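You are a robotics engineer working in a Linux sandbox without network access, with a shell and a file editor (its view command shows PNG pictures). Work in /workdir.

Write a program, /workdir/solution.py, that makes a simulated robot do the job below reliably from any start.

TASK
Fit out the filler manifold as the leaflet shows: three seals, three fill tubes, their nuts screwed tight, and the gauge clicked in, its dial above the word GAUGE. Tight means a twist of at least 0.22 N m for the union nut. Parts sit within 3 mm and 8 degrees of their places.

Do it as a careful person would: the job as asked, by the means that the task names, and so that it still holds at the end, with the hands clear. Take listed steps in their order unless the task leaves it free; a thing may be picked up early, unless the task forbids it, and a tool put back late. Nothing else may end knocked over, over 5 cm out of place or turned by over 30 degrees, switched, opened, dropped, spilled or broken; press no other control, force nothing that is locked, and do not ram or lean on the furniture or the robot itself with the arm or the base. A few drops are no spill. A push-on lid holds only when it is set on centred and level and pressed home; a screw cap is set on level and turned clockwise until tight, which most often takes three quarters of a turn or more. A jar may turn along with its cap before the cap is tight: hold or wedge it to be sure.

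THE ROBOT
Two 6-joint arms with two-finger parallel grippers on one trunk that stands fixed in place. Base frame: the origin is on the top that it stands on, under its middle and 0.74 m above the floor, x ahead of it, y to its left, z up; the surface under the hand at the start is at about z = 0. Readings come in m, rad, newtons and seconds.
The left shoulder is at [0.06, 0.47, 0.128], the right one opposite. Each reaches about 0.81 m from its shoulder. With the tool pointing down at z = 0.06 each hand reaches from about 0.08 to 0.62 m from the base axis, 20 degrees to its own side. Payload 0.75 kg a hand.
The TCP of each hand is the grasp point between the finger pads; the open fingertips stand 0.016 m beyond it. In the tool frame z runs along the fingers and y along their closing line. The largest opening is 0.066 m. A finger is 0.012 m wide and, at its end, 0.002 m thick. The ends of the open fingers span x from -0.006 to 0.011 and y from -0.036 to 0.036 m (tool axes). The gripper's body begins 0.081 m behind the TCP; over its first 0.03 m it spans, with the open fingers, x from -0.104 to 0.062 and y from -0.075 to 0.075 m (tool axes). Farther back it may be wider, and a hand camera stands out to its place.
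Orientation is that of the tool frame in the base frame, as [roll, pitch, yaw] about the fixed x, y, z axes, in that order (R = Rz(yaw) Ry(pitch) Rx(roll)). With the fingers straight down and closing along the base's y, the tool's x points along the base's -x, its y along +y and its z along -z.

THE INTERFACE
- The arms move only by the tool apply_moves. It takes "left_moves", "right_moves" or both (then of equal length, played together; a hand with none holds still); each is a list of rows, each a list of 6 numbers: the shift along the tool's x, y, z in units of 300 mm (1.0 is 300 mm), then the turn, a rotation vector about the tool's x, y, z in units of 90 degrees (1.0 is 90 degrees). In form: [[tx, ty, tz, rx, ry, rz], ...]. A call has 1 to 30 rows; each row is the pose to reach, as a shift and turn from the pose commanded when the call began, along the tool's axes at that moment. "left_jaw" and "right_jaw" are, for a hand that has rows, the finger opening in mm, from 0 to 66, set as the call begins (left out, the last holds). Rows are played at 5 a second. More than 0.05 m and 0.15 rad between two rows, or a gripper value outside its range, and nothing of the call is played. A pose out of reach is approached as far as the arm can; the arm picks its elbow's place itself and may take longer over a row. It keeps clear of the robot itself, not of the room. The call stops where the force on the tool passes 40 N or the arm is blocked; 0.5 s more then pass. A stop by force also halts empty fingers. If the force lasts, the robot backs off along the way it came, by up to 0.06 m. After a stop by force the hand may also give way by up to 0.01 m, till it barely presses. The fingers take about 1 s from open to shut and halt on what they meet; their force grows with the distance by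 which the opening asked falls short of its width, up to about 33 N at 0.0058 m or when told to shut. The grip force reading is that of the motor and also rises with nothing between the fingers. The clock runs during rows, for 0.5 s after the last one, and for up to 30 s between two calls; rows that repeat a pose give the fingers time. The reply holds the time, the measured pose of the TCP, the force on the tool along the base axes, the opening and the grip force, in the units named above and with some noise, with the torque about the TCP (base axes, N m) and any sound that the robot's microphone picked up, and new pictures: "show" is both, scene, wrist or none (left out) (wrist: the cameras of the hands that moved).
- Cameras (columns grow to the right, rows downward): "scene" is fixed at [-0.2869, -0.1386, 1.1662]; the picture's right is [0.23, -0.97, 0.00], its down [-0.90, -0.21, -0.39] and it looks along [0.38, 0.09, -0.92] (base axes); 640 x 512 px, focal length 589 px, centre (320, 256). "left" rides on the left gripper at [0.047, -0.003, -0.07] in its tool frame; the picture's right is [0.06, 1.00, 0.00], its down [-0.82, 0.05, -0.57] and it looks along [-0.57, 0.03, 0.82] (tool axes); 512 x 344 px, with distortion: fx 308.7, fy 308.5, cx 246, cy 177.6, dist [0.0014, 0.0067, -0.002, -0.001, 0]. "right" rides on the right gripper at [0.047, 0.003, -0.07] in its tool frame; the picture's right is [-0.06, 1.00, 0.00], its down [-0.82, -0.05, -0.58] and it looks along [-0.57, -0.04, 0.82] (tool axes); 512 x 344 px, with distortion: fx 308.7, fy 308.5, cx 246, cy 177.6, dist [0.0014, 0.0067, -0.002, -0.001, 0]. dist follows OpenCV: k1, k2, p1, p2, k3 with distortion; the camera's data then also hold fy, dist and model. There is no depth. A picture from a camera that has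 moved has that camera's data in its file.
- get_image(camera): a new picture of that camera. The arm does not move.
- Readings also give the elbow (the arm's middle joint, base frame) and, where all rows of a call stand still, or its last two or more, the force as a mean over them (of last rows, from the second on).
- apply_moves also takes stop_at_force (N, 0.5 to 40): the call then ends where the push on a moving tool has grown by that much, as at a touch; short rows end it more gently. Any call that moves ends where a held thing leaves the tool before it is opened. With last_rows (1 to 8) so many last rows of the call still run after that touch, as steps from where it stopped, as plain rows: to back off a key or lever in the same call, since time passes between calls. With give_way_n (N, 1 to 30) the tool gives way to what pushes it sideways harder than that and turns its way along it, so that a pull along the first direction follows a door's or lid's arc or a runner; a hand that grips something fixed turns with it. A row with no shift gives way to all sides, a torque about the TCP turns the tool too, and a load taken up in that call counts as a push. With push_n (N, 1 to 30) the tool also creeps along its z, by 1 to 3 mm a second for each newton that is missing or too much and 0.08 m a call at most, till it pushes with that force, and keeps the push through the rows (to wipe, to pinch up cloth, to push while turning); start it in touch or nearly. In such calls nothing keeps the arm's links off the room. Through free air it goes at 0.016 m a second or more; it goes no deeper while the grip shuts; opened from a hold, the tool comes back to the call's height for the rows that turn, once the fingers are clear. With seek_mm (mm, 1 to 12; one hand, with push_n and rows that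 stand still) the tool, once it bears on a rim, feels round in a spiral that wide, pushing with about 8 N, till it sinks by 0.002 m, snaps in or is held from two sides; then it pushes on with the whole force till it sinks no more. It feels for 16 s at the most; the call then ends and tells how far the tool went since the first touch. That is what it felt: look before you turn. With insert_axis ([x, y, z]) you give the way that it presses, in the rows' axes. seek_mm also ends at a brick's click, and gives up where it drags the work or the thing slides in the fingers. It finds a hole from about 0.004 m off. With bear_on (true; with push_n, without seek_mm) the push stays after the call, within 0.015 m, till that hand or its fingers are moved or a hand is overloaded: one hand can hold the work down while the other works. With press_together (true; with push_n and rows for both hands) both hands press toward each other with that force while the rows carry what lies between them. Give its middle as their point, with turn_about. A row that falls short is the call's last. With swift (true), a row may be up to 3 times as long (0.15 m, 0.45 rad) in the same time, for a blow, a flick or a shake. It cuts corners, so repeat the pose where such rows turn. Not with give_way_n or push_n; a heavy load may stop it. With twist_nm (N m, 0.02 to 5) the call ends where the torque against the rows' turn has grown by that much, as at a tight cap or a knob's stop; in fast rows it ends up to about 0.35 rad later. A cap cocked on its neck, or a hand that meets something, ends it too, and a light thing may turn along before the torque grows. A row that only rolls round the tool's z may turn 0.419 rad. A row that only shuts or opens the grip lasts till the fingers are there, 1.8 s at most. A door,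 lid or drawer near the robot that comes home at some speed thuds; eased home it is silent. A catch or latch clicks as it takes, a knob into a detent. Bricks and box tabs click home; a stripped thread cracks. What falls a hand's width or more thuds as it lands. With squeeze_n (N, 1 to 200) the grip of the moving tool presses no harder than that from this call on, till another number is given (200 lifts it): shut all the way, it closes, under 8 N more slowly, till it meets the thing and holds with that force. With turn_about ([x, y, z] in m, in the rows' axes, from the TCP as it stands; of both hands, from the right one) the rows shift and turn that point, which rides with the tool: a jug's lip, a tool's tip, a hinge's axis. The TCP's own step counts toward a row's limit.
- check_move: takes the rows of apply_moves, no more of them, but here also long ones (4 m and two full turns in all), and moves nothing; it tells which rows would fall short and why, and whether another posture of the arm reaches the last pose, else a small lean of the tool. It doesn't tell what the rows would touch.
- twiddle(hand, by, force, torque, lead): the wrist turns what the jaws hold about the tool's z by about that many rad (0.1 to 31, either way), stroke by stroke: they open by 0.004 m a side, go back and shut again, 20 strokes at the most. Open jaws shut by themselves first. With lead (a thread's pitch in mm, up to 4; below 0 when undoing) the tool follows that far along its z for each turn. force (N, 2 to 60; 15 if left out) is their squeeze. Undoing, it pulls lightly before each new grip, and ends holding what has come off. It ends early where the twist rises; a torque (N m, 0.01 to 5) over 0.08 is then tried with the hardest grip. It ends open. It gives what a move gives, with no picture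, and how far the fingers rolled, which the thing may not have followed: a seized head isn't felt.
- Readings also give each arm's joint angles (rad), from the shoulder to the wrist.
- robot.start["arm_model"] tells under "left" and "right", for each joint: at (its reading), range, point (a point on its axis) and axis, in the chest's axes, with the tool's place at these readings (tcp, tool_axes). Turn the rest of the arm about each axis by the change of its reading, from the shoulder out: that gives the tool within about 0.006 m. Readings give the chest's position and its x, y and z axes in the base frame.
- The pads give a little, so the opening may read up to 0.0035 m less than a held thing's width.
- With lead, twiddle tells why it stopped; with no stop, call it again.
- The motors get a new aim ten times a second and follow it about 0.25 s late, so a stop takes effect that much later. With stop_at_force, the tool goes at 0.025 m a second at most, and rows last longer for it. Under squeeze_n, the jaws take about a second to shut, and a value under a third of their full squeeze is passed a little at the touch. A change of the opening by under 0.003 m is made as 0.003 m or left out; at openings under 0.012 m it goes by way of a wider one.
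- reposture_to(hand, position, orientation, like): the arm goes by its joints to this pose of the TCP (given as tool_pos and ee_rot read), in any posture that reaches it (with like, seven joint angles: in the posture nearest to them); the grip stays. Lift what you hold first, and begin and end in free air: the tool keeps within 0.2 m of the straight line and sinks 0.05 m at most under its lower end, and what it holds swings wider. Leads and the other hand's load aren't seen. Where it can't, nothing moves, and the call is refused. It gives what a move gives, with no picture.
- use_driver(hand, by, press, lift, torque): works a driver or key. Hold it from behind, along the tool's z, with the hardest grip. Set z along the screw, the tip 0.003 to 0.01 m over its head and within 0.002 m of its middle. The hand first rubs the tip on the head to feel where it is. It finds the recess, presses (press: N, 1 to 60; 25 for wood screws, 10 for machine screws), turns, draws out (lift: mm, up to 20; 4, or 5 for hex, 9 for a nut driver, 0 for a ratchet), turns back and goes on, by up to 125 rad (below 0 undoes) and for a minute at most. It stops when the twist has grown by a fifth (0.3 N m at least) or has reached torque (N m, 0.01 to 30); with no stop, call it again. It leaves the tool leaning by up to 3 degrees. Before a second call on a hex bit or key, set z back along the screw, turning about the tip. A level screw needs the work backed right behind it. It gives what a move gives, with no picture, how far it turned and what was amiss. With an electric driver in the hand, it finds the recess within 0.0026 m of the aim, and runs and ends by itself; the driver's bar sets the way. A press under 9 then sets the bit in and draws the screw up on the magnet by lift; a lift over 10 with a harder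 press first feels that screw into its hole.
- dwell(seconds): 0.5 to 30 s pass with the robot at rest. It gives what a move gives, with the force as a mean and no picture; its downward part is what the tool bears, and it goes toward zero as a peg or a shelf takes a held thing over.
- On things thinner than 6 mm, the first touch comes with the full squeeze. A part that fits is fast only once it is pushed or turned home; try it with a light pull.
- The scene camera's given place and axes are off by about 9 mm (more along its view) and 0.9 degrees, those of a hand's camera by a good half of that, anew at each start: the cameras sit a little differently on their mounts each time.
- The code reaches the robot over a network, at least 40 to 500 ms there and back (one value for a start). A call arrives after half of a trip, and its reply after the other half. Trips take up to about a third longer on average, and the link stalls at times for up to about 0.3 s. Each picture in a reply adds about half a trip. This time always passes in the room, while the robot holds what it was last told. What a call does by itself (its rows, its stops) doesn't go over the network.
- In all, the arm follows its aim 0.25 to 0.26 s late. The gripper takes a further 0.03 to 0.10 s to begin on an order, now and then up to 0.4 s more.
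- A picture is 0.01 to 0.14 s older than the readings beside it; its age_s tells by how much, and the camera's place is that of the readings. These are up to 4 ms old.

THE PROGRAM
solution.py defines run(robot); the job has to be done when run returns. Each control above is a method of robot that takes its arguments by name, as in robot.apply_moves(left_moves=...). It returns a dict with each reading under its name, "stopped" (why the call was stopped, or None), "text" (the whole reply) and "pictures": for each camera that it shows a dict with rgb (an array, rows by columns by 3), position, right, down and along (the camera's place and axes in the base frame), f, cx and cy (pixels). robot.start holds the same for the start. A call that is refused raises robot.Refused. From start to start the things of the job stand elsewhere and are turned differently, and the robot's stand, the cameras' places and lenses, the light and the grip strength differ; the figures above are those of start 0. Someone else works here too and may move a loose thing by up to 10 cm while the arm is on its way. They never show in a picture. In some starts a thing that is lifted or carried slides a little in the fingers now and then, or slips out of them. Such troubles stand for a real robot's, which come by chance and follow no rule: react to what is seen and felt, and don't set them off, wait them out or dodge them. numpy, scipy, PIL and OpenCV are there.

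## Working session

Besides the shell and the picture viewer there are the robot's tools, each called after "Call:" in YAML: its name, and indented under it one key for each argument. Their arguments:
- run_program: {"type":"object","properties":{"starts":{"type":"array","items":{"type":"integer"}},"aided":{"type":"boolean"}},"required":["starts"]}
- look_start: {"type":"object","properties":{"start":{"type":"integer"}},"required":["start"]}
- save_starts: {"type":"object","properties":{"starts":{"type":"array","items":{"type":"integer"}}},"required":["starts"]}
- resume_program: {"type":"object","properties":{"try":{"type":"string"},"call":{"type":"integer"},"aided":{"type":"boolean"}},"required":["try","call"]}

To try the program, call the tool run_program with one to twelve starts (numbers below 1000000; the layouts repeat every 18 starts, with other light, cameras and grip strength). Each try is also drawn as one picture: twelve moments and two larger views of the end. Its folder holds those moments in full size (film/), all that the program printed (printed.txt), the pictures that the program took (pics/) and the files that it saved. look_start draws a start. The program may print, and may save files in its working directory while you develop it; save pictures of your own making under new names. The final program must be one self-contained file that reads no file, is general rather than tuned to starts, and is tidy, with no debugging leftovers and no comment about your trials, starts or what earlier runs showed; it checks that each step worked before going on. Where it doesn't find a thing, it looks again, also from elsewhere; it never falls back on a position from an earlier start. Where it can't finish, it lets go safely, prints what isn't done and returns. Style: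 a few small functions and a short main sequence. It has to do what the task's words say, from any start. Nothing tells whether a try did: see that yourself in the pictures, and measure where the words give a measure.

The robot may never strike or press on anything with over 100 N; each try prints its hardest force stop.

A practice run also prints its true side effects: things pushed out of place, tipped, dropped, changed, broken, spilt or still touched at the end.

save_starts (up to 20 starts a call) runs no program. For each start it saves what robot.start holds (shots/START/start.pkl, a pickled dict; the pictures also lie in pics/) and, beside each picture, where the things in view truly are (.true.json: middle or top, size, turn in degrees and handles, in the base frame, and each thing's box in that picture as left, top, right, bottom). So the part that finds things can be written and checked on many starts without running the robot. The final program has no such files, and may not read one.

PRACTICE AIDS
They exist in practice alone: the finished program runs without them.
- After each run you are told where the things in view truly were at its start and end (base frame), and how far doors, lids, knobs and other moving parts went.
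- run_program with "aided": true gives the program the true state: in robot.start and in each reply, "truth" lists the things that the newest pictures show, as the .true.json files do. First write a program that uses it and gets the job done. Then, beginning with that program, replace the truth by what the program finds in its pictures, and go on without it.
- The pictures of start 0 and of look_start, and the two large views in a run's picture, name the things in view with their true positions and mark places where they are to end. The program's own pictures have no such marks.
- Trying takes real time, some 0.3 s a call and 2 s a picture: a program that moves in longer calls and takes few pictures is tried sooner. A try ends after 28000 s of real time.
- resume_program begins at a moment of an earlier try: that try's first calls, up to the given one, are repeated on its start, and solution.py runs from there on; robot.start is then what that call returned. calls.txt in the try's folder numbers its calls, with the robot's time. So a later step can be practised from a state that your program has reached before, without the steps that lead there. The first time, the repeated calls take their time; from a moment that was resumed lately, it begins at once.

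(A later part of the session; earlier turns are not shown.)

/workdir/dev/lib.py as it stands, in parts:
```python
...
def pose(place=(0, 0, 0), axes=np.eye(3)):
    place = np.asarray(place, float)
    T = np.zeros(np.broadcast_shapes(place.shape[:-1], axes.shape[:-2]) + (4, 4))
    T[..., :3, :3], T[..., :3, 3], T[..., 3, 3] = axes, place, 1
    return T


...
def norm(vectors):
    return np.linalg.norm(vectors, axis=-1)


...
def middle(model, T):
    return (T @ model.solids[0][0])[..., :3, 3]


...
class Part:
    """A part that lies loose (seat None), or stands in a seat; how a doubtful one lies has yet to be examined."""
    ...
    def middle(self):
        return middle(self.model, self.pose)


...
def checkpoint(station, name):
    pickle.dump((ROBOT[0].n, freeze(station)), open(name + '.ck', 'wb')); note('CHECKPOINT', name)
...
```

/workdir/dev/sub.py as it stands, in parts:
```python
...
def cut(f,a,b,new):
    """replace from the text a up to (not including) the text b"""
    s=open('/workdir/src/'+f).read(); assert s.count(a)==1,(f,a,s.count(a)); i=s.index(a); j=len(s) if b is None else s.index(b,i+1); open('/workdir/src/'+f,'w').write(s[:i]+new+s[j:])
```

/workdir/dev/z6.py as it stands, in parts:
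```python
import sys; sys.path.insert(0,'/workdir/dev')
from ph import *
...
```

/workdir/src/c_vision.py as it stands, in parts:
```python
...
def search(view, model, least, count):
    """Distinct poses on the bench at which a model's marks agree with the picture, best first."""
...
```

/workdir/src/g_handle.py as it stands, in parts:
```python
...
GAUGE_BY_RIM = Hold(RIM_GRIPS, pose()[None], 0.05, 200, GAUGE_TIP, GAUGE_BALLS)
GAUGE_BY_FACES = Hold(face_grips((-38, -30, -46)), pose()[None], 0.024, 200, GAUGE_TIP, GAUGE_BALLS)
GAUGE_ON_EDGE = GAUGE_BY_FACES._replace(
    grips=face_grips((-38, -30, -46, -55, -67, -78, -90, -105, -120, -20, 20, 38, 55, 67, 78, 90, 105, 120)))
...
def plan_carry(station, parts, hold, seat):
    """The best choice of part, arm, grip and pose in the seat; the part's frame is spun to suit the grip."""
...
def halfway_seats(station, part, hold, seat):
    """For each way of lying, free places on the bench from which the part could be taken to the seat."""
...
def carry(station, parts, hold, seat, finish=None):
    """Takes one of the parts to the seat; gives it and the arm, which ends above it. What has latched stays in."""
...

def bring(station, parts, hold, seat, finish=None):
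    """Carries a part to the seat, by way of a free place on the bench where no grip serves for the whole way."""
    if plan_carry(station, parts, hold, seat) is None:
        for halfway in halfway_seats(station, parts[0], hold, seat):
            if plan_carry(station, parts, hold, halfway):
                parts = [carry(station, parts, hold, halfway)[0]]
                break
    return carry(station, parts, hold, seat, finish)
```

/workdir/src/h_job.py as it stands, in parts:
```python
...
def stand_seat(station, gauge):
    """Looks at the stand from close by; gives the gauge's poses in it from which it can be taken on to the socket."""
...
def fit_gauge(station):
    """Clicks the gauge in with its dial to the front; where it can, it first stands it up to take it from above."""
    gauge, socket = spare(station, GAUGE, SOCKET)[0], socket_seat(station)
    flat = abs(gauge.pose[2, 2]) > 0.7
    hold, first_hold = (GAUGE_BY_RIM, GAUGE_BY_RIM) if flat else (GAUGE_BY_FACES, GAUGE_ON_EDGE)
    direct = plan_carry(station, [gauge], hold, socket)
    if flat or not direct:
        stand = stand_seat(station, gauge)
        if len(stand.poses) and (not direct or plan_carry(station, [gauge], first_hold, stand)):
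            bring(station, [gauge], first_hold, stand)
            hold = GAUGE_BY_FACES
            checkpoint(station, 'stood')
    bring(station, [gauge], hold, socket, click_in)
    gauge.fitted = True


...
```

```bash
cd /workdir; cat src/f_survey.py; cat src/d_models.py
```

```text
# ---------------------------------------------------------------- finding things

NEEDED = ((SEAL, 3), (TUBE, 3), (NUT, 3), (GAUGE, 1))


def find_fixture(model, views, known):
    """The pose of a fixture that agrees best with all the pictures together, or None."""
    views = [view.without(known) for view in views]
    guesses = np.array([T for view in views for T in search(view, model, 0.62, 12)])
    if not len(guesses):
        return None
    scores, fits = np.array([view.agreement(model.marks, guesses).mean(-1) for view in views]), []
    votes = (np.maximum(scores - 0.5, 0) ** 4).sum(0)
    for _ in range(min(6, len(guesses))):
        best = np.argmax(votes)
        votes[norm(guesses[:, :3, 3] - guesses[best, :3, 3]) < 0.012] *= 0.1
        good = [(views[i], model.edges) for i in np.argsort(-scores[:, best])[:6] if scores[i, best] > 0.55]
        spread = [0.012, 0.012, MM, 1e-4, 1e-4, 0.04]
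        T, share, covariance = fit_edges(good, guesses[best], spread, (8, 4, 2.5), wide=True)
        score = max(view.agreement(model.marks, T).mean() for view, _ in good)
        note('fixture', model.name, len(good), share, score, to_twist(T) / MM, np.sqrt(np.diag(covariance))[:2] / MM)
        if share > 0.7 and score > 0.6 and covariance[0, 0] + covariance[1, 1] < (3 * MM) ** 2:
            fits.append((share * score, T))
    return max(fits, key=lambda fit: fit[0])[1] if fits else None


def find_parts(model, view, fixtures, least):
    """Poses of the parts that this picture shows lying on the bench as the model does."""
    found, spread = [], np.array(model.spread) * [1, 1, 0.5, 0.1, 0.1, 1]
    for guess in search(view, model, 0.68, 6):
        if in_sight(view.camera[:3, 3], apply(guess, model.marks[2:4, :3]), fixtures).all():
            T, share = fit_part([view], model, guess, spread, (5, 3, 2.5), wide=len(model.yaws) > 1)
            if share > least and view.agreement(model.marks, T).mean() > 0.68:
                found.append(T)
    return found


def missing(station):
    return [model for model, needed in NEEDED if sum(part.model is model for part in station.parts) < needed]


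def note_parts(station, view):
    """Adds the loose parts that a picture shows and that are not known yet; after a loss they may lie in any way."""
    view = view.without([solid for part in station.parts if part.seat for solid in part.solids()])
    fallen = [(model, lie) for model in missing(station) for lie in LIES[model.name] if station.lost is not None]
    for model, lie in fallen or [(model, model) for model in (SEAL, NUT, GAUGE)]:
        for T in find_parts(lie, view, station.fixtures, 0.5 if fallen else 0.6):
            if distance(middle(model, T), station.part_solids()) > 0.008:
                station.parts.append(Part(model, T, doubtful=bool(fallen)))


def views_round(station, place, count=3):
    """Close views of a place from sides as different as can be reached."""
    ways = [place], (0.19, 0.25), FULL_TURN[::4], DEG * np.array([-10, 10, 30, 50])
    choices = [(arm, viewpoints(arm, station.solids(arm, other_arm=False), *ways, 0.015)) for arm in station.arms]
    arm, q = max(choices, key=lambda choice: len(choice[1]))
    eyes = (arm.tool(q) @ arm.eye)[:, :3, 3]
    clear = in_sight(place + 0.01 * Z, eyes, station.fixtures + ROBOT_SOLIDS[1:2])
    q, sides = q[clear], (eyes[clear] - place) / norm(eyes[clear] - place)[:, None]
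    worth, views = -np.abs(sides[:, 2] - 0.8), []
    station.take_turn(arm)
    for _ in range(min(count, len(q))):
        best = np.argmax(worth)
        worth -= np.exp(-(norm(sides - sides[best]) / 0.6) ** 2)
        views.append(station.look(arm, q[best], jaw=OPEN))
    return views


def best_lie(model, views, place):
    """The pose near a place that explains the views best, level or leaning, and how well it does."""
    fits = [(0, None)]
    for lie in LIES[model.name]:
        guesses = [T for view in views for T in search(view, lie, 0.5, 4) if norm(middle(model, T) - place) < 0.03]
        guesses.sort(key=lambda T: -sum(view.agreement(lie.marks, T).mean() for view in views))
        turned = [pose(middle(model, T) * [2, 2, 0]) @ flat_pose(0, 0, np.pi) @ T
                  for T in guesses[:1] if len(lie.yaws) > 1]
        for guess, lean in itertools.product(guesses[:2] + turned, (0.01, 0.2)):
            spread = [4 * MM, 4 * MM, MM + 0.02 * lean, lean, lean, 2 * lie.spread[5]]
            T = fit_part(views, lie, guess, spread, (8, 5, 3))[0]
            shares = [fit_part([view], lie, T, [0.7 * MM] * 3 + [0.005] * 3, (3, 2.5), wide=False)[1] for view in views]
            agreed = np.mean([view.agreement(lie.marks, T).mean() for view in views])
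            fits.append((0.75 * np.mean(shares) + 0.25 * agreed - 0.1 * lean, T))
            note('  lie', lie.rest[2, :3].round(1), lean, np.round(shares, 2), agreed, middle(model, T) / MM, T[:3, 2])
    return max(fits, key=lambda fit: fit[0])


def examine(station, part):
    """Tells from several sides how a part lies; one that is not there is forgotten."""
    score, T = best_lie(part.model, views_round(station, part.middle()), part.middle())
    note('examined', part.model.name, score, None if T is None else (middle(part.model, T) / MM, T[:3, 2]), true_of(part))
    station.parts.remove(part)
    if score > 0.58 and distance(middle(part.model, T), station.part_solids()) > 0:
        station.parts.append(Part(part.model, T))


def sweep(station, views, near=None, count=16):
    """Yields new views of the bench, each of what has been seen least so far."""
    cells = apply(station.manifold, grid(np.arange(-0.27, 0.33, 0.025), np.arange(-0.55, 0.5, 0.025), [0.01]))
    hiding = placed(station.manifold, MANIFOLD_SOLIDS) + ROBOT_SOLIDS[1:]
    cells = cells[distance(cells, hiding) > 0.005]
    worth = np.ones(len(cells)) if near is None else 0.03 + np.exp(-(norm((cells - near)[:, :2]) / 0.12) ** 2)

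    def seen(view):
        close = view.shows(cells) & (norm(cells - view.camera[:3, 3]) < 0.52)
        close[close] = in_sight(view.camera[:3, 3], cells[close], hiding)
        return close

    for _ in range(count):
        for view in views:
            worth[seen(view)] *= 0.3
        choices = []
        for arm in station.arms:
            targets = cells[RANDOM.choice(len(cells), 14, p=worth / worth.sum())]
            solids = station.solids(arm, other_arm=False)
            options = viewpoints(arm, solids, targets, (0.33, 0.42), FULL_TURN[::6], np.array([0, 25, 45]) * DEG)
            for q in RANDOM.permutation(options)[:40]:
                gain = worth @ seen(View(arm.pictures[0], arm.tool(q) @ arm.eye, finger_outlines(arm.eye, OPEN)))
                choices.append((gain / (1 + 0.12 * norm(q - arm.q)) * (1 if arm is station.busy else 0.75), arm, q))
        _, arm, q = max(choices, key=lambda choice: choice[0])
        station.take_turn(arm)
        views = [station.look(arm, q, jaw=OPEN)]
        yield views[0]


def find_fixtures(station, views):
    """Finds the leaflet, the rack and the stand, and from then on plans round them."""
    found, known = {}, placed(station.manifold, MANIFOLD_SOLIDS + [WALL])
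    for view in sweep(station, list(views)):
        views.append(view)
        for model in (LEAFLET, RACK, STAND):
            if model.name not in found and search(view.without(known), model, 0.64, 1):
                T = find_fixture(model, views[-14:], known)
                if T is not None:
                    found[model.name], known = T, known + placed(T, model.solids)
        note('survey', list(found))
        if len(found) == 3:
            station.fixtures, station.rack, station.stand = known, found[RACK.name], found[STAND.name]
            return
    raise Trouble('the leaflet, the tube rack or the gauge stand was not found')


def find_loose_parts(station, views=(), count=16):
    """Searches the bench until all loose parts are known, first where one was last lost."""
    for view in views:
        note_parts(station, view)
    more = sweep(station, views, station.lost, count)
    while True:
        for part in [part for part in station.parts if part.doubtful]:
            examine(station, part)
        if not missing(station) or (view := next(more, None)) is None:
            return
        note_parts(station, view)
        note('parts', [part.model.name for part in station.parts])


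def survey(station):
    views = [View(picture, arm.tool(q) @ arm.eye, finger_outlines(arm.eye, OPEN))
             for arm in station.arms for picture, (q, _, _) in zip(arm.pictures, arm.sightings)]
    find_fixtures(station, views)
    station.parts = [Part(TUBE, T, Seat(T @ SPINS, 0.045, 0.065, (RACK.edges, station.rack)))
                     for T in station.rack @ pose(RACK_HOLES)]
    find_loose_parts(station, views)


# ---------------------------------------------------------------- the station and its parts

# Marks and edges are what pictures show of a thing; its first marks weed out most places in a search. Step and yaws
# are how it is sought, and spread is how unsure that leaves it, in the base's axes. Rest is its pose at the origin.
Model = collections.namedtuple('Model', 'name marks edges solids step yaws spread rest',
                               defaults=[(4 * MM, 4 * MM, 1.2 * MM, 1e-4, 1e-4, 1e-4), np.eye(4)])
FULL_TURN = np.arange(-180, 180, 5) * DEG
HALF_TURN = np.arange(-90, 90, 3) * DEG

PORTS = MM * np.array([(0, 75, 150), (0, 0, 150), (0, -75, 150)])
SOCKET = MM * np.array([0, -145, 160])

MANIFOLD_SOLIDS = [
    box((-50, 50), (-189.6, 149.6), (0, 7.4)), box((-25, 25), (-175, 135), (105.7, 137.5)),
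    rod((0, -160, 0), (0, -160, 110), 10), rod((0, 120, 0), (0, 120, 110), 10),
    rod((0, 135, 123), (0, 152, 123), 13), rod((0, 152, 123), (0, 158, 123), 26),
    rod((0, -145, 137), (0, -145, 160), 10.8), *[rod((0, y, 137), (0, y, 150), 15) for y in (75, 0, -75)]]
MANIFOLD_MARKS = np.vstack([
    marks(BRASS, MM * np.array([0, -152, 160])), marks(LIGHT, MM * grid([0], [38, -110, -38, 110], [137.5])),
    marks(DARK, PORTS - 0.003 * Z), marks(BRASS, circle((0, -145, 160), 7.5, 4)),
    marks(LIGHT, MM * grid([-17, 17], [-165, -110, -38, 38, 110], [137.5]))])
MANIFOLD_EDGES = np.vstack([
    level_outline((-25.1, 25.1), (-175, 135), 137.5, RED, (8, 40)),
    level_outline((-49.9, 49.9), (-189.6, 149.6), 7.4, RED, (10, 30)),
    ring_edge((0, -145, 160.1), 10.8, YELLOWISH, 24)])
MANIFOLD_HOLES = np.vstack([ring_edge((0, -145, 159.2), 4.8, YELLOWISH, 12, hole=True),
                            *[ring_edge((0, y, 147.3), 6.8, GREY, 12, hole=True) for y in (75, 0, -75)]])
MANIFOLD_FRONT = np.vstack([
    line_edge((-25.1, -175, 105.7), (-25.1, 135, 105.7), RED, 30),
    *[outline_edge([(-25.1, y + way * w, z) for way, z in ((1, 115.3), (-1, 115.3), (-1, 126.8), (1, 126.8))],
                   RED, (4, 2))
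      for y, w in ((75, 20.1), (0, 20.1), (-75, 20.1), (-145, 18.1))]])

WALL = box((390, 900), (-1500, 1500), (0, 1200))
# The bench top, and the room round the robot's mast and feet that it keeps its hands out of.
ROBOT_SOLIDS = [
    box((-2000, 2000), (-2000, 2000), (-100, 0)), rod((0, 0, 0), (0, 0, 55), 53), rod((0, 0, 0), (-8, 0, 100), 40),
    rod((0, 0, 60), (-200, 0, 610), 40),
    *[solid for y in (470, -470)
      for solid in (rod((60, y, 0), (60, y, 26), 128), rod((60, y, 0), (60, y, 92), 120),
                    rod((60, y, 0), (60, y, 170), 70), box((-160, 60), (y - 85, y + 85), (0, 90)))]]


def manifold_edges(eye):
    front = MANIFOLD_FRONT if (-0.025 - eye[0]) > 0.25 * norm(eye - PORTS[1]) else MANIFOLD_FRONT[:0]
    edges = np.vstack([MANIFOLD_EDGES, front])
    near_lip = (edges[:, 6] == YELLOWISH) & (((edges[:, :3] - SOCKET) * (eye - SOCKET))[:, :2].sum(1) > 0)
    return np.vstack([edges[in_sight(eye, edges[:, :3], MANIFOLD_SOLIDS) & ~near_lip], MANIFOLD_HOLES])


MANIFOLD = Model('manifold', MANIFOLD_MARKS, manifold_edges, MANIFOLD_SOLIDS, 0.004, np.arange(-180, 180, 3) * DEG)


def finger_edges(width):
    sides = []
    for side in (1, -1):
        corners = (FINGER_OUTLINE + Y * width / 2)[::-side] * [1, side, 1] / MM
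        sides += [line_edge(a, b, BACKDROP, count) for a, b, count in zip(corners, corners[1:], (14, 5, 14))]
    return np.vstack(sides)


def visible(edges, solids):
    return lambda eye: edges[in_sight(eye, edges[:, :3], solids)]


RACK_SOLIDS = [box((-110, 110), (-35, 35), (0, 4.6)), box((-88, 88), (-18, 18), (0, 50.3))]
RACK_HOLES = MM * grid([-65, 0, 65], [0], [5.5])
RACK_MARKS = np.vstack([
    marks(LIGHT, MM * grid([32, -32], [0], [50])), marks(LIGHT, MM * grid([-80, 80], [-10, 10], [50])),
    marks(LIGHT, MM * grid([-75, 0, 75], [-29, 29], [4])), marks(LIGHT, MM * grid([-103, 103], [0], [4])),
    marks(TABLE, MM * grid([-90, -30, 30, 90], [-47, 47], [0])), marks(TABLE, MM * grid([-121, 121], [-20, 20], [0]))])
RACK_EDGES = np.vstack([level_outline((-110.2, 110.2), (-35.2, 35.2), 4.6, RED, (20, 8)),
                        level_outline((-88, 88), (-18, 18), 50.3, RED, (20, 6))])
RACK = Model('tube rack', RACK_MARKS, visible(RACK_EDGES, RACK_SOLIDS), RACK_SOLIDS, 0.005, HALF_TURN)

STAND_SOLIDS = [box((-35, 35), (-35, 35), (0, 5)), rod((0, 0, 0), (0, 0, 30.5), 16)]
STAND_MARKS = np.vstack([
    marks(DARK, MM * np.array([0, 0, 29])), marks(LIGHT, circle((0, 0, 30), 11, 6)),
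    marks(PALE, level_outline((-30, 30), (-30, 30), 5, RED, [4])[:, :3]), marks(TABLE, circle((0, 0, 0), 50, 8))])
STAND_EDGES = np.vstack([level_outline((-34.5, 34.5), (-34.5, 34.5), 4.7, RED, [8]),
                         ring_edge((0, 0, 30.6), 5.3, GREY, 8, hole=True)])
STAND = Model('gauge stand', STAND_MARKS, visible(STAND_EDGES, STAND_SOLIDS), STAND_SOLIDS, 0.002, HALF_TURN[:30:2])

# The leaflet's frame is on its lower edge; it leans back toward +x.
LEAFLET_FACE = pose(axes=rot(29 * DEG * Y))
LEAFLET_SOLIDS = [box((0, 195), (-215, 215), (0, 6)), *placed(LEAFLET_FACE, [box((-2, 30), (-215, 215), (0, 305))]),
                  box((100, 195), (-215, 215), (0, 170))]
LEAFLET_MARKS = np.vstack([
    marks(LIGHT, MM * np.array([6, 0, 10])), marks(TABLE, MM * grid([-14], [0, 70, -70], [0])),
    marks(LIGHT, MM * grid([6], [70, -70, 140, -140, 200, -200], [10])),
    marks(TABLE, MM * grid([-14], [140, -140, 200, -200], [0])),
    marks(LIGHT, apply(LEAFLET_FACE, MM * grid([0], [-200, -100, 0, 100, 200], [60, 140]))),
    marks(TABLE, MM * grid([0, 15], [-228, 228], [0]))])
LEAFLET_EDGES = outline_edge([(14, 210, 25), (0, 210, 0), (0, -210, 0), (14, -210, 25)], RED, (4, 30, 4, 0))
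LEAFLET = Model('leaflet', LEAFLET_MARKS, lambda eye: LEAFLET_EDGES, LEAFLET_SOLIDS, 0.008, HALF_TURN[12:-12])


def seal_edges(eye):
    outline = silhouette(lathe((11.4, 0.6), (12.2, 1.8), (12.2, 9.5), (11.6, 10)), eye, BLUISH, 40)
    return np.vstack([outline, near_side(ring_edge((0, 0, 10), 6.8, BLUISH, 20, hole=True), eye)])


def seal_top_edges(eye):
    """Without the foot, which a port mirrors."""
    edges = seal_edges(eye)
    return edges[edges[:, 2] > 5 * MM]


SEAL = Model('seal', np.vstack([marks(BLUE, circle((0, 0, 10), 9.5, 8)), marks(BLUE, circle((0, 0, 5), 9.5, 4))]),
             seal_edges, [rod((0, 0, 0), (0, 0, 10), 12)], 0.002, [0])


def nut_edges(eye):
    hole = ring_edge((0, 0, 24), 7, RED, 20, hole=True)
    return np.vstack([ring_edge((0, 0, 24), 19.4, RED, 32), near_side(hole, eye)])


NUT = Model('nut', np.vstack([marks(PALE, circle((0, 0, 24), 13, 4)), marks(DARK, circle((0, 0, 24), 2, 3)),
                              marks(PALE, circle((0, 0, 24), 16, 6)), marks(TABLE, circle((0, 0, 12), 36, 8))]),
            nut_edges, [rod((0, 0, 0), (0, 0, 24), 20)], 0.002, [0])

# A tube's frame is at its lower end.
TUBE_SOLIDS = [rod((0, 0, 0), (0, 0, 165), 6), rod((0, 0, 136), (0, 0, 139), 12)]
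TUBE_TOP = np.vstack([ring_edge((0, 0, 165), 3.95, GREY, 16, hole=True), ring_edge((0, 0, 165), 5.15, GREY, 20)])


def tube_edges(eye):
    """The flat ring at the top; it is the surest thing to see of a standing tube."""
    return TUBE_TOP


def whole_tube_edges(eye):
    side = 6.2 * np.cross(Z, eye) / np.hypot(*eye[:2])
    low = np.vstack([near_side(ring_edge((0, 0, 0.5), 5.9, ANY, 32), eye),
                     *[line_edge(way * side + 3 * Z, way * side + 70 * Z, ANY, 12) for way in (1, -1)]])
    at_flange = eye + (low[:, :3] - eye) * ((eye[2] - 0.1375) / (eye[2] - low[:, 2:3]))
    hidden = distance(at_flange, TUBE_SOLIDS[1:]) < 0.7 * MM
    return np.vstack([TUBE_TOP, low[~hidden]])


TUBE = Model('tube', None, tube_edges, TUBE_SOLIDS, 0.003, None, (3 * MM, 3 * MM, 0.4 * MM, 1e-4, 1e-4, 1e-4))

# The gauge's frame is under the middle of its case as it lies on its dial, with the stem toward +x.
ALONG_STEM = pose(12 * MM * Z, rot(Y * np.pi / 2))
GAUGE_SOLIDS = [rod((0, 0, 0), (0, 0, 24), 25), rod((24, 0, 12), (39, 0, 12), 8.5), rod((39, 0, 12), (54, 0, 12), 4)]
GAUGE_HEXAGON = np.vstack([circle((0, 0, z), 9.8, 6) for z in (23, 39.7)])[:, [1, 0, 2]]
GAUGE_BODIES = [(lathe((24.6, -0.8), (24.9, -0.5), (24.9, 5.1), (24.6, 23), (23.6, 24)), BACKDROP, 48),
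                (apply(ALONG_STEM, GAUGE_HEXAGON), YELLOWISH, 30),
                (apply(ALONG_STEM, lathe((3.9, 39), (3.9, 52.2), (2.5, 54.2))), YELLOWISH, 24)]


def gauge_edges(eye):
    """The outlines of case, hexagon, plug and dial, and the line between the dark case and its bright bezel."""
    bezel = near_side(ring_edge((0, 0, 5.1), 24.7, GREY, 48, hole=True), eye)
    found = [bezel[in_sight(eye, bezel[:, :3], GAUGE_SOLIDS) & (np.hypot(*eye[:2]) > abs(eye[2]))]]
    if eye[2] < -0.25 * norm(eye):
        found += [ring_edge((0, 0, -0.8), 21.6, GREY, 36, hole=True), ring_edge((0, 0, -0.8), 2.2, GREY, 8)]
    for i, (points, channel, count) in enumerate(GAUGE_BODIES):
        edges = silhouette(points, eye, channel, count, dark=i == 0)
        behind = edges[:, :3] + 0.012 * (edges[:, :3] - eye) / norm(edges[:, :3] - eye)[:, None]
        edges[(edges[:, 2] < 5.5 * MM) & (i == 0), 6] = ANY
        found.append(edges[in_sight(eye, behind, GAUGE_SOLIDS[:i] + GAUGE_SOLIDS[i + 1:])])
    return np.vstack(found)


GAUGE = Model('gauge', np.vstack([
    marks(BRASS, MM * np.array([(44, 0, 13), (36, 0, 16)])), marks(PLAIN, circle((0, 0, 24), 19, 8)),
    marks(BRASS, MM * np.array([(33, 5, 16), (33, -5, 16), (41, 0, 13), (47, 0, 13), (51, 0, 12)])),
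    marks(TABLE, MM * np.array([(48, 14, 12), (48, -14, 12), (-42, 0, 12)]))]),
    gauge_edges, GAUGE_SOLIDS, 0.002, FULL_TURN, (4 * MM, 4 * MM, 2 * MM, 0.05, 0.05, 0.12))


def lying(model, axes, height, yaws, edges, *groups):
    """A model as it lies in another way: turned, its middle at a height in mm, with marks round that middle."""
    rest = pose(height * MM * Z, axes) @ inv(model.solids[0][0])
    found = np.vstack(groups)
    return model._replace(marks=np.c_[apply(inv(rest), found[:, :3]), found[:, 3]], edges=edges, yaws=yaws, rest=rest,
                          spread=(4 * MM, 4 * MM, 1.2 * MM, 0.01, 0.01, 0.08 if len(yaws) > 1 else 1e-4))


def nut_mouth_edges(eye):
    return np.vstack([ring_edge((0, 0, 0), 19.6, RED, 32, hole=True), ring_edge((0, 0, 0), 16.2, GREY, 32)])


def nut_side_edges(eye):
    outline = silhouette(lathe((19.2, 0), (20, 2), (20, 19), (19.4, 24)), eye, RED, 40)
    slant = (eye[2] - 0.012) / norm(eye)
    end = ring_edge((0, 0, 24), 7, ANY, 20) if slant > 0 else ring_edge((0, 0, 0), 16.2, ANY, 20)
    return np.vstack([outline, end]) if abs(slant) > 0.3 else outline


def seal_side_edges(eye):
    return silhouette(lathe((11.6, 0), (12.2, 0.6), (12.2, 9.5), (11.6, 10)), eye, BLUISH, 40)


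def tube_side_edges(eye):
    pieces = [(lathe((5, 0), (6, 5), (6, 136)), 44), (lathe((12, 136), (12, 139)), 36),
              (lathe((6, 139), (6, 164), (5.2, 165)), 20)]
    edges = np.vstack([silhouette(points, eye, ANY, count) for points, count in pieces])
    behind = edges[:, :3] + 0.03 * (edges[:, :3] - eye) / norm(edges[:, :3] - eye)[:, None]
    return edges[in_sight(eye, behind, [(frame, size - [0, 0, 0, 0.7 * MM]) for frame, size in TUBE_SOLIDS])]


# The ways in which each kind of part may lie on the bench; one that has fallen may have come to rest in any of them.
LIES = {
    'seal': [
        SEAL,
        lying(SEAL, rot(90 * DEG * Y), 12, HALF_TURN[::4], seal_side_edges,
              marks(BLUE, MM * grid([0, 3, -3], [0], [23])), marks(BLUE, MM * grid([3, -3], [9, -9], [16])))],
    'nut': [
        NUT,
        lying(NUT, rot(np.pi * Y), 12, [0], nut_mouth_edges,
              marks(PALE, circle((0, 0, 24), 18, 3)), marks(TABLE, circle((0, 0, 12), 36, 7)),
              marks(PALE, circle((0, 0, 24), 18, 8)), marks(PLAIN, circle((0, 0, 22), 8, 4))),
        lying(NUT, rot(90 * DEG * Y), 20, HALF_TURN[::3], nut_side_edges,
              marks(PALE, MM * grid([0, 8, -8], [0], [34])), marks(TABLE, MM * grid([0], [28, -28], [20])),
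              marks(TABLE, MM * grid([27, -27], [0], [20])), marks(PALE, MM * grid([0, 8, -8], [11, -11], [34])))],
    'tube': [
        lying(TUBE, rot(87.4 * DEG * Y), 9.6, FULL_TURN, tube_side_edges,
              marks(PALE, MM * np.array([(55, 0, 14), (0, 0, 12), (-65, 0, 9)])),
              marks(TABLE, MM * grid([0], [15, -15], [10])),
              marks(PALE, MM * np.array([(75, 0, 15), (30, 0, 13), (-30, 0, 11), (55, 9, 14), (55, -9, 14)])),
              marks(TABLE, MM * grid([-60, 30, 75], [16, -16], [10])), marks(TABLE, MM * grid([-93, 93], [0], [10])))],
    'gauge': [
        GAUGE,
        lying(GAUGE, rot(np.pi * X), 12, FULL_TURN, gauge_edges,
              GAUGE.marks[:2], marks(LIGHT, circle((0, 0, 23), 15, 8)), GAUGE.marks[10:]),
        *[lying(GAUGE, rot(23 * DEG * Y) @ rot(way * 90 * DEG * X), 25, FULL_TURN, gauge_edges,
                marks(BRASS, MM * np.array([(41, 0, 9), (31, 0, 16), (47, 0, 6), (30, 5, 14), (30, -5, 14)])),
                marks(PLAIN, MM * grid([-17, 0, 15], [-7, 7], [36])),
                marks(TABLE, MM * grid([-10, 45], [-24, 24], [12]))) for way in (1, -1)]]}


def lie_of(model, T):
    """The model that suits the way in which a part is turned."""
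    return min([model, *LIES[model.name]], key=lambda lie: abs(lie.rest[2, 2] - T[2, 2]))


def middle(model, T):
    return (T @ model.solids[0][0])[..., :3, 3]


def fit_part(views, model, T, spread, reaches=(6, 4, 2.5), wide=True):
    """Like fit_edges, with the spread in the base's axes about the part's middle."""
    pivot = inv(T) @ pose(middle(model, T))
    return fit_edges([(view, model.edges) for view in views], T, spread, reaches, pivot, wide)[:2]


class Part:
    """A part that lies loose (seat None), or stands in a seat; how a doubtful one lies has yet to be examined."""

    def __init__(self, model, T, seat=None, doubtful=False):
        self.model, self.pose, self.seat, self.doubtful = model, T, seat, doubtful
        self.fitted, self.turned = False, 0

    def solids(self):
        return placed(self.pose, self.model.solids)

    def middle(self):
        return middle(self.model, self.pose)
```

```bash
cd /workdir; cat src/c_vision.py; cat dev/ed2.py; cat dev/edge.py; cat dev/feas.py
```

```text
# ---------------------------------------------------------------- pictures and models

# Channels in which edges are sought (ANY: a step of any colour, either way), and kinds of surface for a model's marks.
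RED, GREY, BLUISH, YELLOWISH, BACKDROP, ANY = range(6)
TABLE, LIGHT, DARK, BLUE, BRASS, PALE, PLAIN = range(7)

FINGER_OUTLINE = MM * np.array([(15.3, 17.8, -20), (8.7, 0, 15.9), (-1.5, -0.15, 15.3), (-14.6, 3.55, -20.15)])
SCATTER = np.pad(RANDOM.normal(size=(2500, 6)), ((1, 0), (0, 1)))


def camera_pose(picture):
    axes = Rotation.from_matrix(np.array([picture['right'], picture['down'], picture['along']]).T)
    return pose(picture['position'], axes.as_matrix())


def finger_outlines(eye, width):
    """The part of a hand picture that each finger hides, as corners in the camera's frame."""
    c, a, b, d = FINGER_OUTLINE + Y * width / 2
    outline = np.array([b, a, c, c + 0.2 * Y, 2 * d - b + 0.2 * Y, 2 * d - b])
    return [apply(inv(eye), outline * [1, side, 1]) for side in (1, -1)]


def ramp(value, low, high):
    return np.clip((value - low) / (high - low), 0, 1)


def sample(image, pixels):
    shape, flat = pixels.shape[:-1], pixels.reshape(-1, 2).astype(np.float32)
    padded = np.pad(flat, ((0, -len(flat) % 256 + 256), (0, 0))).reshape(-1, 256, 2)
    values = cv2.remap(image, padded, None, cv2.INTER_LINEAR, borderMode=cv2.BORDER_CONSTANT)
    return values.reshape((-1,) + image.shape[2:])[:len(flat)].reshape(shape + image.shape[2:])


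class View:
    """A picture with its camera's pose; what the fingers hide is masked."""

    def __init__(self, picture, camera, hidden=()):
        self.picture, self.camera, self.hidden = picture, camera, list(hidden)
        free = np.pad(np.ones(np.array(picture['rgb'].shape[:2]) - 4, np.uint8), 2)
        for outline in hidden:
            corners = outline[:, :2] / outline[:, 2:] * picture['f'] + [picture['cx'], picture['cy']]
            cv2.fillPoly(free, [np.int32(corners.clip(-30000, 30000))], 0)
        self.free = cv2.erode(free, np.ones((5, 5)))

    @functools.lru_cache(8)
    def layers(self):
        """The channels in which edges are sought, and how likely each kind of surface is."""
        r, g, b = np.moveaxis(cv2.GaussianBlur(self.picture['rgb'].astype(np.float32), (0, 0), 0.6), -1, 0)
        grey, teal = (r + g + b) / 3, (g + b) / 2 - r
        blue = ramp((b - g) / (grey + 12), 0.15, 0.28) * ramp((b - g) / np.maximum(b - r, 5), 0.33, 0.48)
        brass, tint = ramp((r - b) / (grey + 12), 0.3, 0.55), teal / (grey + 12) * (1 - blue)
        bench = (tint > 0.15) & (grey > 40)
        typical, level = (np.median(tint[bench]), np.percentile(grey[bench], 60)) if bench.sum() > 2000 else (0.33, 75)
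        table, shade = ramp(tint, 0.35 * float(typical), 0.75 * float(typical)), grey / float(level)
        plain = 1 - np.maximum.reduce([table, blue, brass])
        dark = np.maximum(plain * ramp(shade, 1.25, 0.95), ramp(shade, 0.65, 0.45))
        channels = [r, grey, b - g, r - b, np.maximum(2 * teal, grey - 0.8 * float(level)), np.dstack([r, g, b])]
        surfaces = [table * ramp(shade, 0.35, 0.55), plain * ramp(shade, 1.15, 1.5), dark, blue, brass,
                    plain * ramp(shade, 0.8, 1.15), np.maximum(plain, dark)]
        return channels, surfaces

    def without(self, solids):
        """The same view with known solids masked too."""
        outlines = []
        for frame, size in solids:
            corners = grid(*[np.linspace(-1, 1, 7)] * 3) * (size[:3] + [size[3], size[3], 0])
            corners = apply(inv(self.camera) @ frame, corners)
            corners = corners[corners[:, 2] > 0.02]
            if len(corners):
                hull = cv2.convexHull(np.float32(corners[:, :2] / corners[:, 2:]), returnPoints=False)
                outlines.append(corners[hull[:, 0]])
        return View(self.picture, self.camera, self.hidden + outlines)

    def pixels(self, points):
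        local = (points - self.camera[:3, 3]) @ self.camera[:3, :3]
        x, y = np.moveaxis(np.clip(local[..., :2] / np.maximum(local[..., 2:], 1e-4), -2, 2), -1, 0)
        k1, k2, p1, p2, k3 = self.picture.get('dist', np.zeros(5))
        r2 = x * x + y * y
        gain = 1 + r2 * (k1 + r2 * (k2 + r2 * k3))
        u, v = x * gain + 2 * p1 * x * y + p2 * (r2 + 2 * x * x), y * gain + p1 * (r2 + 2 * y * y) + 2 * p2 * x * y
        f = self.picture['f']
        return np.stack([f * u + self.picture['cx'], self.picture.get('fy', f) * v + self.picture['cy']], -1)

    def eye_in(self, T):
        return (inv(T) @ self.camera)[:3, 3]

    def shows(self, points):
        return sample(self.free, self.pixels(points)) > 0

    def agreement(self, marks, T):
        """For each pose and mark: whether the picture shows that kind of surface there; hidden is 0.4."""
        pixels = self.pixels(apply(T, marks[:, :3]))
        value = np.zeros(pixels.shape[:-1], np.float32)
        for kind in np.unique(marks[:, 3]).astype(int):
            value[..., marks[:, 3] == kind] = sample(self.layers()[1][kind], pixels[..., marks[:, 3] == kind, :])
        return np.where(sample(self.free, pixels) > 0, value, 0.4)

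    def edge_pixels(self, edges, T):
        points = apply(T, edges[:, :3])
        pixels = self.pixels(points)
        along = self.pixels(points + 1e-4 * edges[:, 3:6] @ T[:3, :3].T) - pixels
        along /= norm(along)[:, None] + 1e-12
        return pixels, np.c_[along[:, 1], -along[:, 0]]

    def seek_edges(self, edges, T, reach):
        """For each edge point: the nearest strong step across it, its normal, and whether it is in view and found."""
        pixels, normals = self.edge_pixels(edges, T)
        steps = np.arange(-reach - 1, reach + 1.01, 0.5)
        slope = np.zeros((len(edges), len(steps) - 2), np.float32)
        for channel in np.unique(edges[:, 6]).astype(int):
            rows = edges[:, 6] == channel
            across = pixels[rows, None] + steps[:, None] * normals[rows, None]
            along = normals[rows, None, ::-1] * [1, -1]
            profile = sum(sample(self.layers()[0][channel], across + k * along) for k in (-1, 0, 1)) / 3
            rise = profile[:, 2:] - profile[:, :-2]
            slope[rows] = np.abs(rise).max(-1) if channel == ANY else rise
        steps = steps[1:-1]
        peaks = np.where((slope[:, 1:-1] >= slope[:, 2:]) & (slope[:, 1:-1] > slope[:, :-2]), slope[:, 1:-1], 0)
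        i, k = np.arange(len(edges)), np.argmax(peaks * np.exp(-0.5 * (steps[1:-1] / reach) ** 2), axis=1)
        a, b, c = slope[i, k], slope[i, k + 1], slope[i, k + 2]
        offset = steps[k + 1] + np.clip(0.25 * (a - c) / np.minimum(a - 2 * b + c, -1e-3), -0.5, 0.5)
        found = pixels + offset[:, None] * normals
        shown = sample(self.free, pixels) > 0
        return found, normals, shown, shown & (peaks[i, k] > 4) & (sample(self.free, found) > 0)


def line_edge(a, b, channel, count):
    """Edge points (place, direction, channel) from a to b in mm; the channel is higher on their left."""
    a, b = np.array(a) * MM, np.array(b) * MM
    share = (np.arange(count)[:, None] + 0.7) / (count + 0.4)
    return np.c_[a + share * (b - a), np.tile((b - a) / norm(b - a), (count, 1)), np.full(count, channel)]


def outline_edge(corners, channel, counts):
    ends = zip(corners, np.roll(corners, -1, 0), itertools.cycle(counts))
    return np.vstack([line_edge(a, b, channel, count) for a, b, count in ends])


def level_outline(xs, ys, z, channel, counts):
    return outline_edge([(xs[0], ys[0], z), (xs[1], ys[0], z), (xs[1], ys[1], z), (xs[0], ys[1], z)], channel, counts)


def circle(centre, radius, count):
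    angle = (np.arange(count) + 0.5) * 2 * np.pi / count
    return (np.array(centre) + radius * np.c_[np.cos(angle), np.sin(angle), 0 * angle]) * MM


def ring_edge(centre, radius, channel, count, hole=False):
    along = np.cross(Z, circle((0, 0, 0), 1 / MM, count))
    return np.c_[circle(centre, radius, count), -along if hole else along, np.full(count, channel)]


def silhouette(points, eye, channel, count, dark=False):
    """Edge points round the outline that a convex body shows to the eye."""
    facing = Rotation.align_vectors([Z], [points.mean(0) - eye])[0].apply(points - eye)
    hull = cv2.convexHull(np.float32(facing[:, :2] / facing[:, 2:]), clockwise=not dark, returnPoints=False)[:, 0]
    sides = points[np.roll(hull, -1)] - points[hull]
    lengths = norm(facing[np.roll(hull, -1), :2] - facing[hull, :2])
    spaced = (np.arange(count) + 0.5) / count * lengths.sum()
    spots = np.interp(spaced, np.r_[0, np.cumsum(lengths)], np.arange(len(hull) + 1))
    side = spots.astype(int)
    places = points[hull[side]] + (spots - side)[:, None] * sides[side]
    return np.c_[places, sides[side] / norm(sides[side])[:, None], np.full(count, channel)]


def lathe(*rings):
    """Points on a round body from (radius, height) pairs in mm."""
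    return np.vstack([circle((0, 0, z), radius, 48) for radius, z in rings])


def near_side(edges, eye):
    return edges[((eye - edges[:, :3]) * edges[:, :3])[:, :2].sum(1) > 0]


def marks(kind, points):
    points = np.reshape(points, (-1, 3))
    return np.c_[points, np.full(len(points), kind)]


def fit_edges(sights, T, spread, reaches=(6, 4, 2.5), pivot=np.eye(4), wide=False):
    """Refines a pose on (view, edge model) pairs; spread is how unsure its six parts are, at a pivot on the model.

    With wide, it begins from the best of many sample poses. A seventh unknown takes up how far bright things bloom.
    Returns the pose, the share of the edge points in view that it explains, and its covariance.
    """
    def moved(x):
        return T @ pivot @ from_twist(x[..., :6] * spread) @ inv(pivot)

    def residuals(x):
        return np.concatenate([((view.pixels(apply(moved(x), edges[:, :3])) - found) * normals).sum(-1)
                               + 0.3 * x[..., 6:] * (edges[:, 6] != ANY)
                               for view, edges, found, normals in matches], -1)

    x, spread = np.zeros(7), np.array(spread, float)
    for scale in (1.5, 0.4) if wide else ():
        probes = x + scale * SCATTER
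        support = sum(edge_support(view, model(view.eye_in(moved(x))), moved(x), moved(probes))
                      for view, model in sights)
        x = probes[np.argmax(support * (1 - 0.008 * norm(probes) ** 2))]
    for reach in reaches:
        matches, in_view, now = [], 0, moved(x)
        for view, model in sights:
            edges = model(view.eye_in(now))
            found, normals, shown, good = view.seek_edges(edges, now, reach)
            matches.append((view, edges[good], found[good], normals[good]))
            in_view += shown.sum()
        for _ in range(4):
            probes = residuals(x + 1e-3 * np.eye(8, 7, -1))
            error, slopes = probes[0], (probes[1:] - probes[0]) / 1e-3
            weights = 1 / (error ** 2 + (reach / 5) ** 2)
            information = (slopes * weights) @ slopes.T + np.eye(7)
            x = x - np.linalg.solve(information, (slopes * weights) @ error + x)
    share = np.sum(np.abs(residuals(x)) < 0.9) / max(in_view, 12)
    return moved(x), share, inv(information)[:6, :6] * np.outer(spread, spread)


def edge_support(view, edges, T, probes):
    """How much edge the picture shows along the model's edges at each of some poses near T."""
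    normals, total = view.edge_pixels(edges, T)[1], 0
    for channel in np.unique(edges[:, 6]).astype(int):
        image = np.log(np.maximum(view.layers()[0][RED if channel == ANY else channel], 0) + 20)
        image = cv2.GaussianBlur(image, (0, 0), 2)
        slopes = np.dstack([cv2.Sobel(image, -1, 1, 0), cv2.Sobel(image, -1, 0, 1)]) * view.free[..., None] / 8
        rows = edges[:, 6] == channel
        steps = (sample(slopes, view.pixels(apply(probes, edges[rows, :3]))) * normals[rows]).sum(-1)
        total += np.clip(np.abs(steps) if channel == ANY else steps, 0, 0.04).sum(-1)
    return total


def search(view, model, least, count):
    """Distinct poses on the bench at which a model's marks agree with the picture, best first."""
    anchor = apply(model.rest, model.marks[:1, :3])[0]
    spots = grid(np.arange(-0.25, 0.7, model.step), np.arange(-0.75, 0.7, model.step), [anchor[2]])
    spots = spots[sample(view.layers()[1][int(model.marks[0, 3])] * view.free, view.pixels(spots)) > 0.6]
    turns = flat_pose(0, 0, np.array(model.yaws, float)) @ pose(-anchor) @ model.rest
    poses = (pose(spots[::len(spots) * len(turns) // 600000 + 1])[:, None] @ turns).reshape(-1, 4, 4)
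    for used, keep in ((5, 8000), (12, 2000), (len(model.marks), 2000)):
        scores = view.agreement(model.marks[:used], poses).mean(-1)
        best = np.argsort(-scores)[:keep]
        poses, scores = poses[best], scores[best]
    poses, found = poses[scores > least], []
    while len(poses) and len(found) < count:
        found.append(poses[0])
        poses = poses[norm(poses[:, :3, 3] - poses[0, :3, 3]) > 0.02]
    return found


import sys; sys.path.insert(0,'dev')
from show import *
import lib; lib.note=lambda *a:None
V=views('runs/049_start172'); ns=[n for n in V if 190<n<=202]; print(ns)
ims=[]
for n in ns[-3:]:
    v=V[n]; r=[]
    for k in (2,3):
        lie=LIES['gauge'][k]; G=search(v,lie,0.3,4)
        r.append([(round(float(v.agreement(lie.marks,T).mean()),2),(middle(GAUGE,T)[:2]/MM).round().tolist()) for T in G[:2]])
    print(n,r)
    ims.append(overlay(v,[],1,n)); ims.append(cv2.cvtColor(np.uint8(255*v.layers()[1][BRASS])[::-1,::-1],cv2.COLOR_GRAY2BGR))
mont(ims[::2]+ims[1::2],'v/m.png',3,scale=0.7)
@harness
def run(robot):
    station = Station(robot); get_ready(station)
    rng = np.random.default_rng(int(abs(station.manifold[0, 3]) * 1e7) % 1000)
    def stand_up(station):
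        g = spare(station, GAUGE, SOCKET)[0]
        if not g.seat: bring(station, [g], GAUGE_BY_RIM if abs(g.pose[2, 2]) > 0.7 else GAUGE_ON_EDGE, stand_seat(station, g))
    def lay(station, last):
        stand_up(station); g = spare(station, GAUGE, SOCKET)[0]
        P = station.manifold @ flat_pose(*rng.uniform([-0.16, -0.42, -np.pi], [0.18, -0.05, np.pi], (400, 3)).T) @ LIES['gauge'][2 + rng.integers(2)].rest
        b = MM * np.array(GAUGE_BALLS); P = P[(distance(apply(P, b[:, :3]), station.solids(station.left, g, False)[1:]) - b[:, 3]).min(1) > 0.015]
        old = np.max([merit(station, a, P @ grip, HOVER, 0.04, g) for a in station.arms for _, grip in GAUGE_BY_FACES.grips], 0)
        P = P[np.isinf(old)]
        for _ in range(30):
            seat = Seat(P[rng.integers(len(P), size=2)], 0, HOVER, None)
            if plan_carry(station, [g], GAUGE_ON_EDGE, seat): break
        carry(station, [g], GAUGE_ON_EDGE, seat); g.doubtful = True
    out = []
    for k in range(4):
        note('=====', k)
        if not attempt(station, 'lay', lay, k): break
        where = true_of([p for p in station.parts if p.model is GAUGE][0]); n = robot.n
        ok = attempt(station, 'up', stand_up if k < 3 else fit_gauge)
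        out.append((ok, robot.n - n)); note('RESULT', where, ok)
    print(out, attempt(station, 'check', check_gauge))
    for arm in station.arms: station.park(arm)
import sys; sys.path.insert(0,'dev')
import lib; from lib import *
lib.note=lambda *a:None
def face(pitches,yaws=(90,-90)):
    return [(0, inv(ON_ITS_PLUG) @ pose(0.054 * Z, tool_axes(y * DEG, p * DEG)) @ pose(-PAD + 7 * MM * Z)) for p in pitches for y in yaws]
def can(st,part,hold,poses):
    ok=np.zeros(len(poses),bool); w=min(hold.width+GAP,OPEN)
    for arm in st.arms:
        for c,g in hold.grips:
            i=np.flatnonzero(~ok)
            if not len(i): break
            T=(poses[i,None]@hold.spins@g)
            ok[i]=np.isfinite(merit(st,arm,T.reshape(-1,4,4),HOVER,w,part)).reshape(len(i),-1).any(1)
    return ok
def sample_poses(st,lie,hold,centre,n=250,sd=0.07):
    rng=np.random.default_rng(1)
    xy=centre[rng.integers(len(centre),size=8*n),:2]+rng.normal(0,sd,(8*n,2))
    P=flat_pose(xy[:,0],xy[:,1],rng.uniform(-3.14,3.14,8*n))@lie.rest
    b=MM*np.array(hold.balls); real=st.fixtures+[rod((60,y,0),(60,y,26),108) for y in(470,-470)]+ROBOT_SOLIDS[1:2]
    return P[(distance(apply(P,b[:,:3]),real)-b[:,3]).min(1)>-0.003][:n]
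if __name__=='__main__':
  for run in sys.argv[1:]:
    st=restore(None,f'runs/{run}/s13.ck'); g=[p for p in st.parts if p.model is GAUGE][0]; st.parts.remove(g)
    c=np.array([st.stand[:3,3],apply(st.manifold,SOCKET[None])[0]])
    for k,lie in enumerate(LIES['gauge']):
        P=sample_poses(st,lie,GAUGE_BY_RIM,c)
        if k<2: print(run,'flat',k,can(st,g,GAUGE_BY_RIM,P).mean())
        else: print(run,'edge',k,[can(st,g,GAUGE_BY_FACES._replace(grips=G),P).mean().round(2) for G in (FACE_GRIPS,FACE_GRIPS+face((38,55,-55,67,-67,78,-78)),FACE_GRIPS+face((38,55,-55,67,-67,78,-78,90,-90,105,-105,120,-120,20,-20)))])
```

```bash
cd /workdir; cat > /tmp/e.py <<'EOF'
import sys; sys.path.insert(0,'/workdir/dev')
from sub import *
cut('src/g_handle.py','def bring(station','    return carry(station, parts, hold, seat, finish)','''def detour(station, parts, hold, seat):
    """Free places on the bench by way of which one of the parts can be taken to the seat, or None."""
    halfways = halfway_seats(station, parts[0], hold, seat)
    return next((halfway for halfway in halfways if plan_carry(station, parts, hold, halfway)), None)


def bring(station, parts, hold, seat, finish=None):
    """Carries a part to the seat, by a detour where no grip serves for the whole way."""
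    if not plan_carry(station, parts, hold, seat) and (halfway := detour(station, parts, hold, seat)):
        parts = [carry(station, parts, hold, halfway)[0]]
''')
EOF
cat dev/sub.py; python3 /tmp/e.py; tail -22 src/g_handle.py
```

```text
def sub(f,a,b,n=1):
    s=open('/workdir/src/'+f).read(); assert s.count(a)>=1,(f,a); assert n!=1 or s.count(a)==1,(f,a,s.count(a)); open('/workdir/src/'+f,'w').write(s.replace(a,b))
def cut(f,a,b,new):
    """replace from the text a up to (not including) the text b"""
    s=open('/workdir/src/'+f).read(); assert s.count(a)==1,(f,a,s.count(a)); i=s.index(a); j=len(s) if b is None else s.index(b,i+1); open('/workdir/src/'+f,'w').write(s[:i]+new+s[j:])
        if finish:
            finish(arm, put)
    except FAULTS:
        note('carry trouble', traceback.format_exc()[-100:].replace('\n', ' '), arm.width)
        if not (finish and arm.clicked()):
            job.give_up(seat, goal)
            raise
    part.pose, part.seat = goal, seat if seat.landmark else None
    job.let_go()
    return part, arm


def bring(station, parts, hold, seat, finish=None):
    """Carries a part to the seat, by way of a free place on the bench where no grip serves for the whole way."""
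    if plan_carry(station, parts, hold, seat) is None:
        for halfway in halfway_seats(station, parts[0], hold, seat):
            if plan_carry(station, parts, hold, halfway):
                parts = [carry(station, parts, hold, halfway)[0]]
                break
    return carry(station, parts, hold, seat, finish)

Traceback (most recent call last):
  File "/tmp/e.py", line 3, in <module>
    cut('src/g_handle.py','def bring(station','    return carry(station, parts, hold, seat, finish)','''def detour(station, parts, hold, seat):
    ~~~^^^^^^^^^^^^^^^^^^^^^^^^^^^^^^^^^^^^^^^^^^^^^^^^^^^^^^^^^^^^^^^^^^^^^^^^^^^^^^^^^^^^^^^^^^^^^^^^^^^^^^^^^^^^^^^^^^^^^^^^^^^^^^^^^^^^^^^^
  File "/workdir/dev/sub.py", line 5, in cut
    s=open('/workdir/src/'+f).read(); assert s.count(a)==1,(f,a,s.count(a)); i=s.index(a); j=len(s) if b is None else s.index(b,i+1); open('/workdir/src/'+f,'w').write(s[:i]+new+s[j:])
      ~~~~^^^^^^^^^^^^^^^^^^^
FileNotFoundError: [Errno 2] No such file or directory: '/workdir/src/src/g_handle.py'
```

```bash
cd /workdir; sed -i "s#'src/g_handle.py'#'g_handle.py'#" /tmp/e.py; cat >> /tmp/e.py <<'EOF'
cut('h_job.py','    flat = abs(gauge.pose[2, 2]) > 0.7','    bring(station, [gauge], hold, socket, click_in)','''    flat, hold = abs(gauge.pose[2, 2]) > 0.7, GAUGE_BY_FACES
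    if flat or not plan_carry(station, [gauge], hold, socket):
        hold = GAUGE_BY_RIM if flat else GAUGE_ON_EDGE
        stand, direct = stand_seat(station, gauge), plan_carry(station, [gauge], hold, socket)
        to_stand = station, [gauge], hold, stand
        if len(stand.poses) and (plan_carry(*to_stand) or not direct and detour(*to_stand)):
            bring(*to_stand)
            hold = GAUGE_BY_FACES
            checkpoint(station, 'stood')
''')
sub('c_vision.py','def search(view, model, least, count):','def search(view, model, least, count, near=None):')
sub('c_vision.py','''    """Distinct poses on the bench at which a model's marks agree with the picture, best first."""''','''    """Distinct poses on the bench, or only near a place, at which a model's marks agree with the picture; best first."""''')
sub('c_vision.py','''    for used, keep in ((5, 8000)''','''    if near is not None:
        poses = poses[norm(middle(model, poses) - near) < 0.03]
    for used, keep in ((5, 8000)''')
sub('f_survey.py',"guesses = [T for view in views for T in search(view, lie, 0.5, 4) if norm(middle(model, T) - place) < 0.03]","guesses = [T for view in views for T in search(view, lie, 0.5, 2, place)]")
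sub('f_survey.py','''        station.parts.append(Part(part.model, T))
''','''        station.parts.append(Part(part.model, T))
    else:
        station.lost = part.middle()
''')
EOF
python3 /tmp/e.py; awk 'length>120' src/*.py | grep -v 'note('; grep -n "lost" src/*.py
```

```text
    """Distinct poses on the bench, or only near a place, at which a model's marks agree with the picture; best first."""
src/e_calib.py:9:        self.rack = self.stand = self.lost = None
src/f_survey.py:45:    fallen = [(model, lie) for model in missing(station) for lie in LIES[model.name] if station.lost is not None]
src/f_survey.py:95:        station.lost = part.middle()
src/f_survey.py:145:    """Searches the bench until all loose parts are known, first where one was last lost."""
src/f_survey.py:148:    more = sweep(station, views, station.lost, count)
src/g_handle.py:162:        station.lost = part.middle()
src/g_handle.py:343:        station.lost = middle(part.model, now)
src/g_handle.py:350:        if seat.landmark and norm(station.lost[:2] - middle(part.model, goal)[:2]) < 0.025:
src/g_handle.py:352:        if part.seat and norm((station.lost - part.middle())[:2]) < 0.025:
src/h_job.py:10:    """The part of a kind that is at the place already, or else all that are not fitted; lost ones are sought."""
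```

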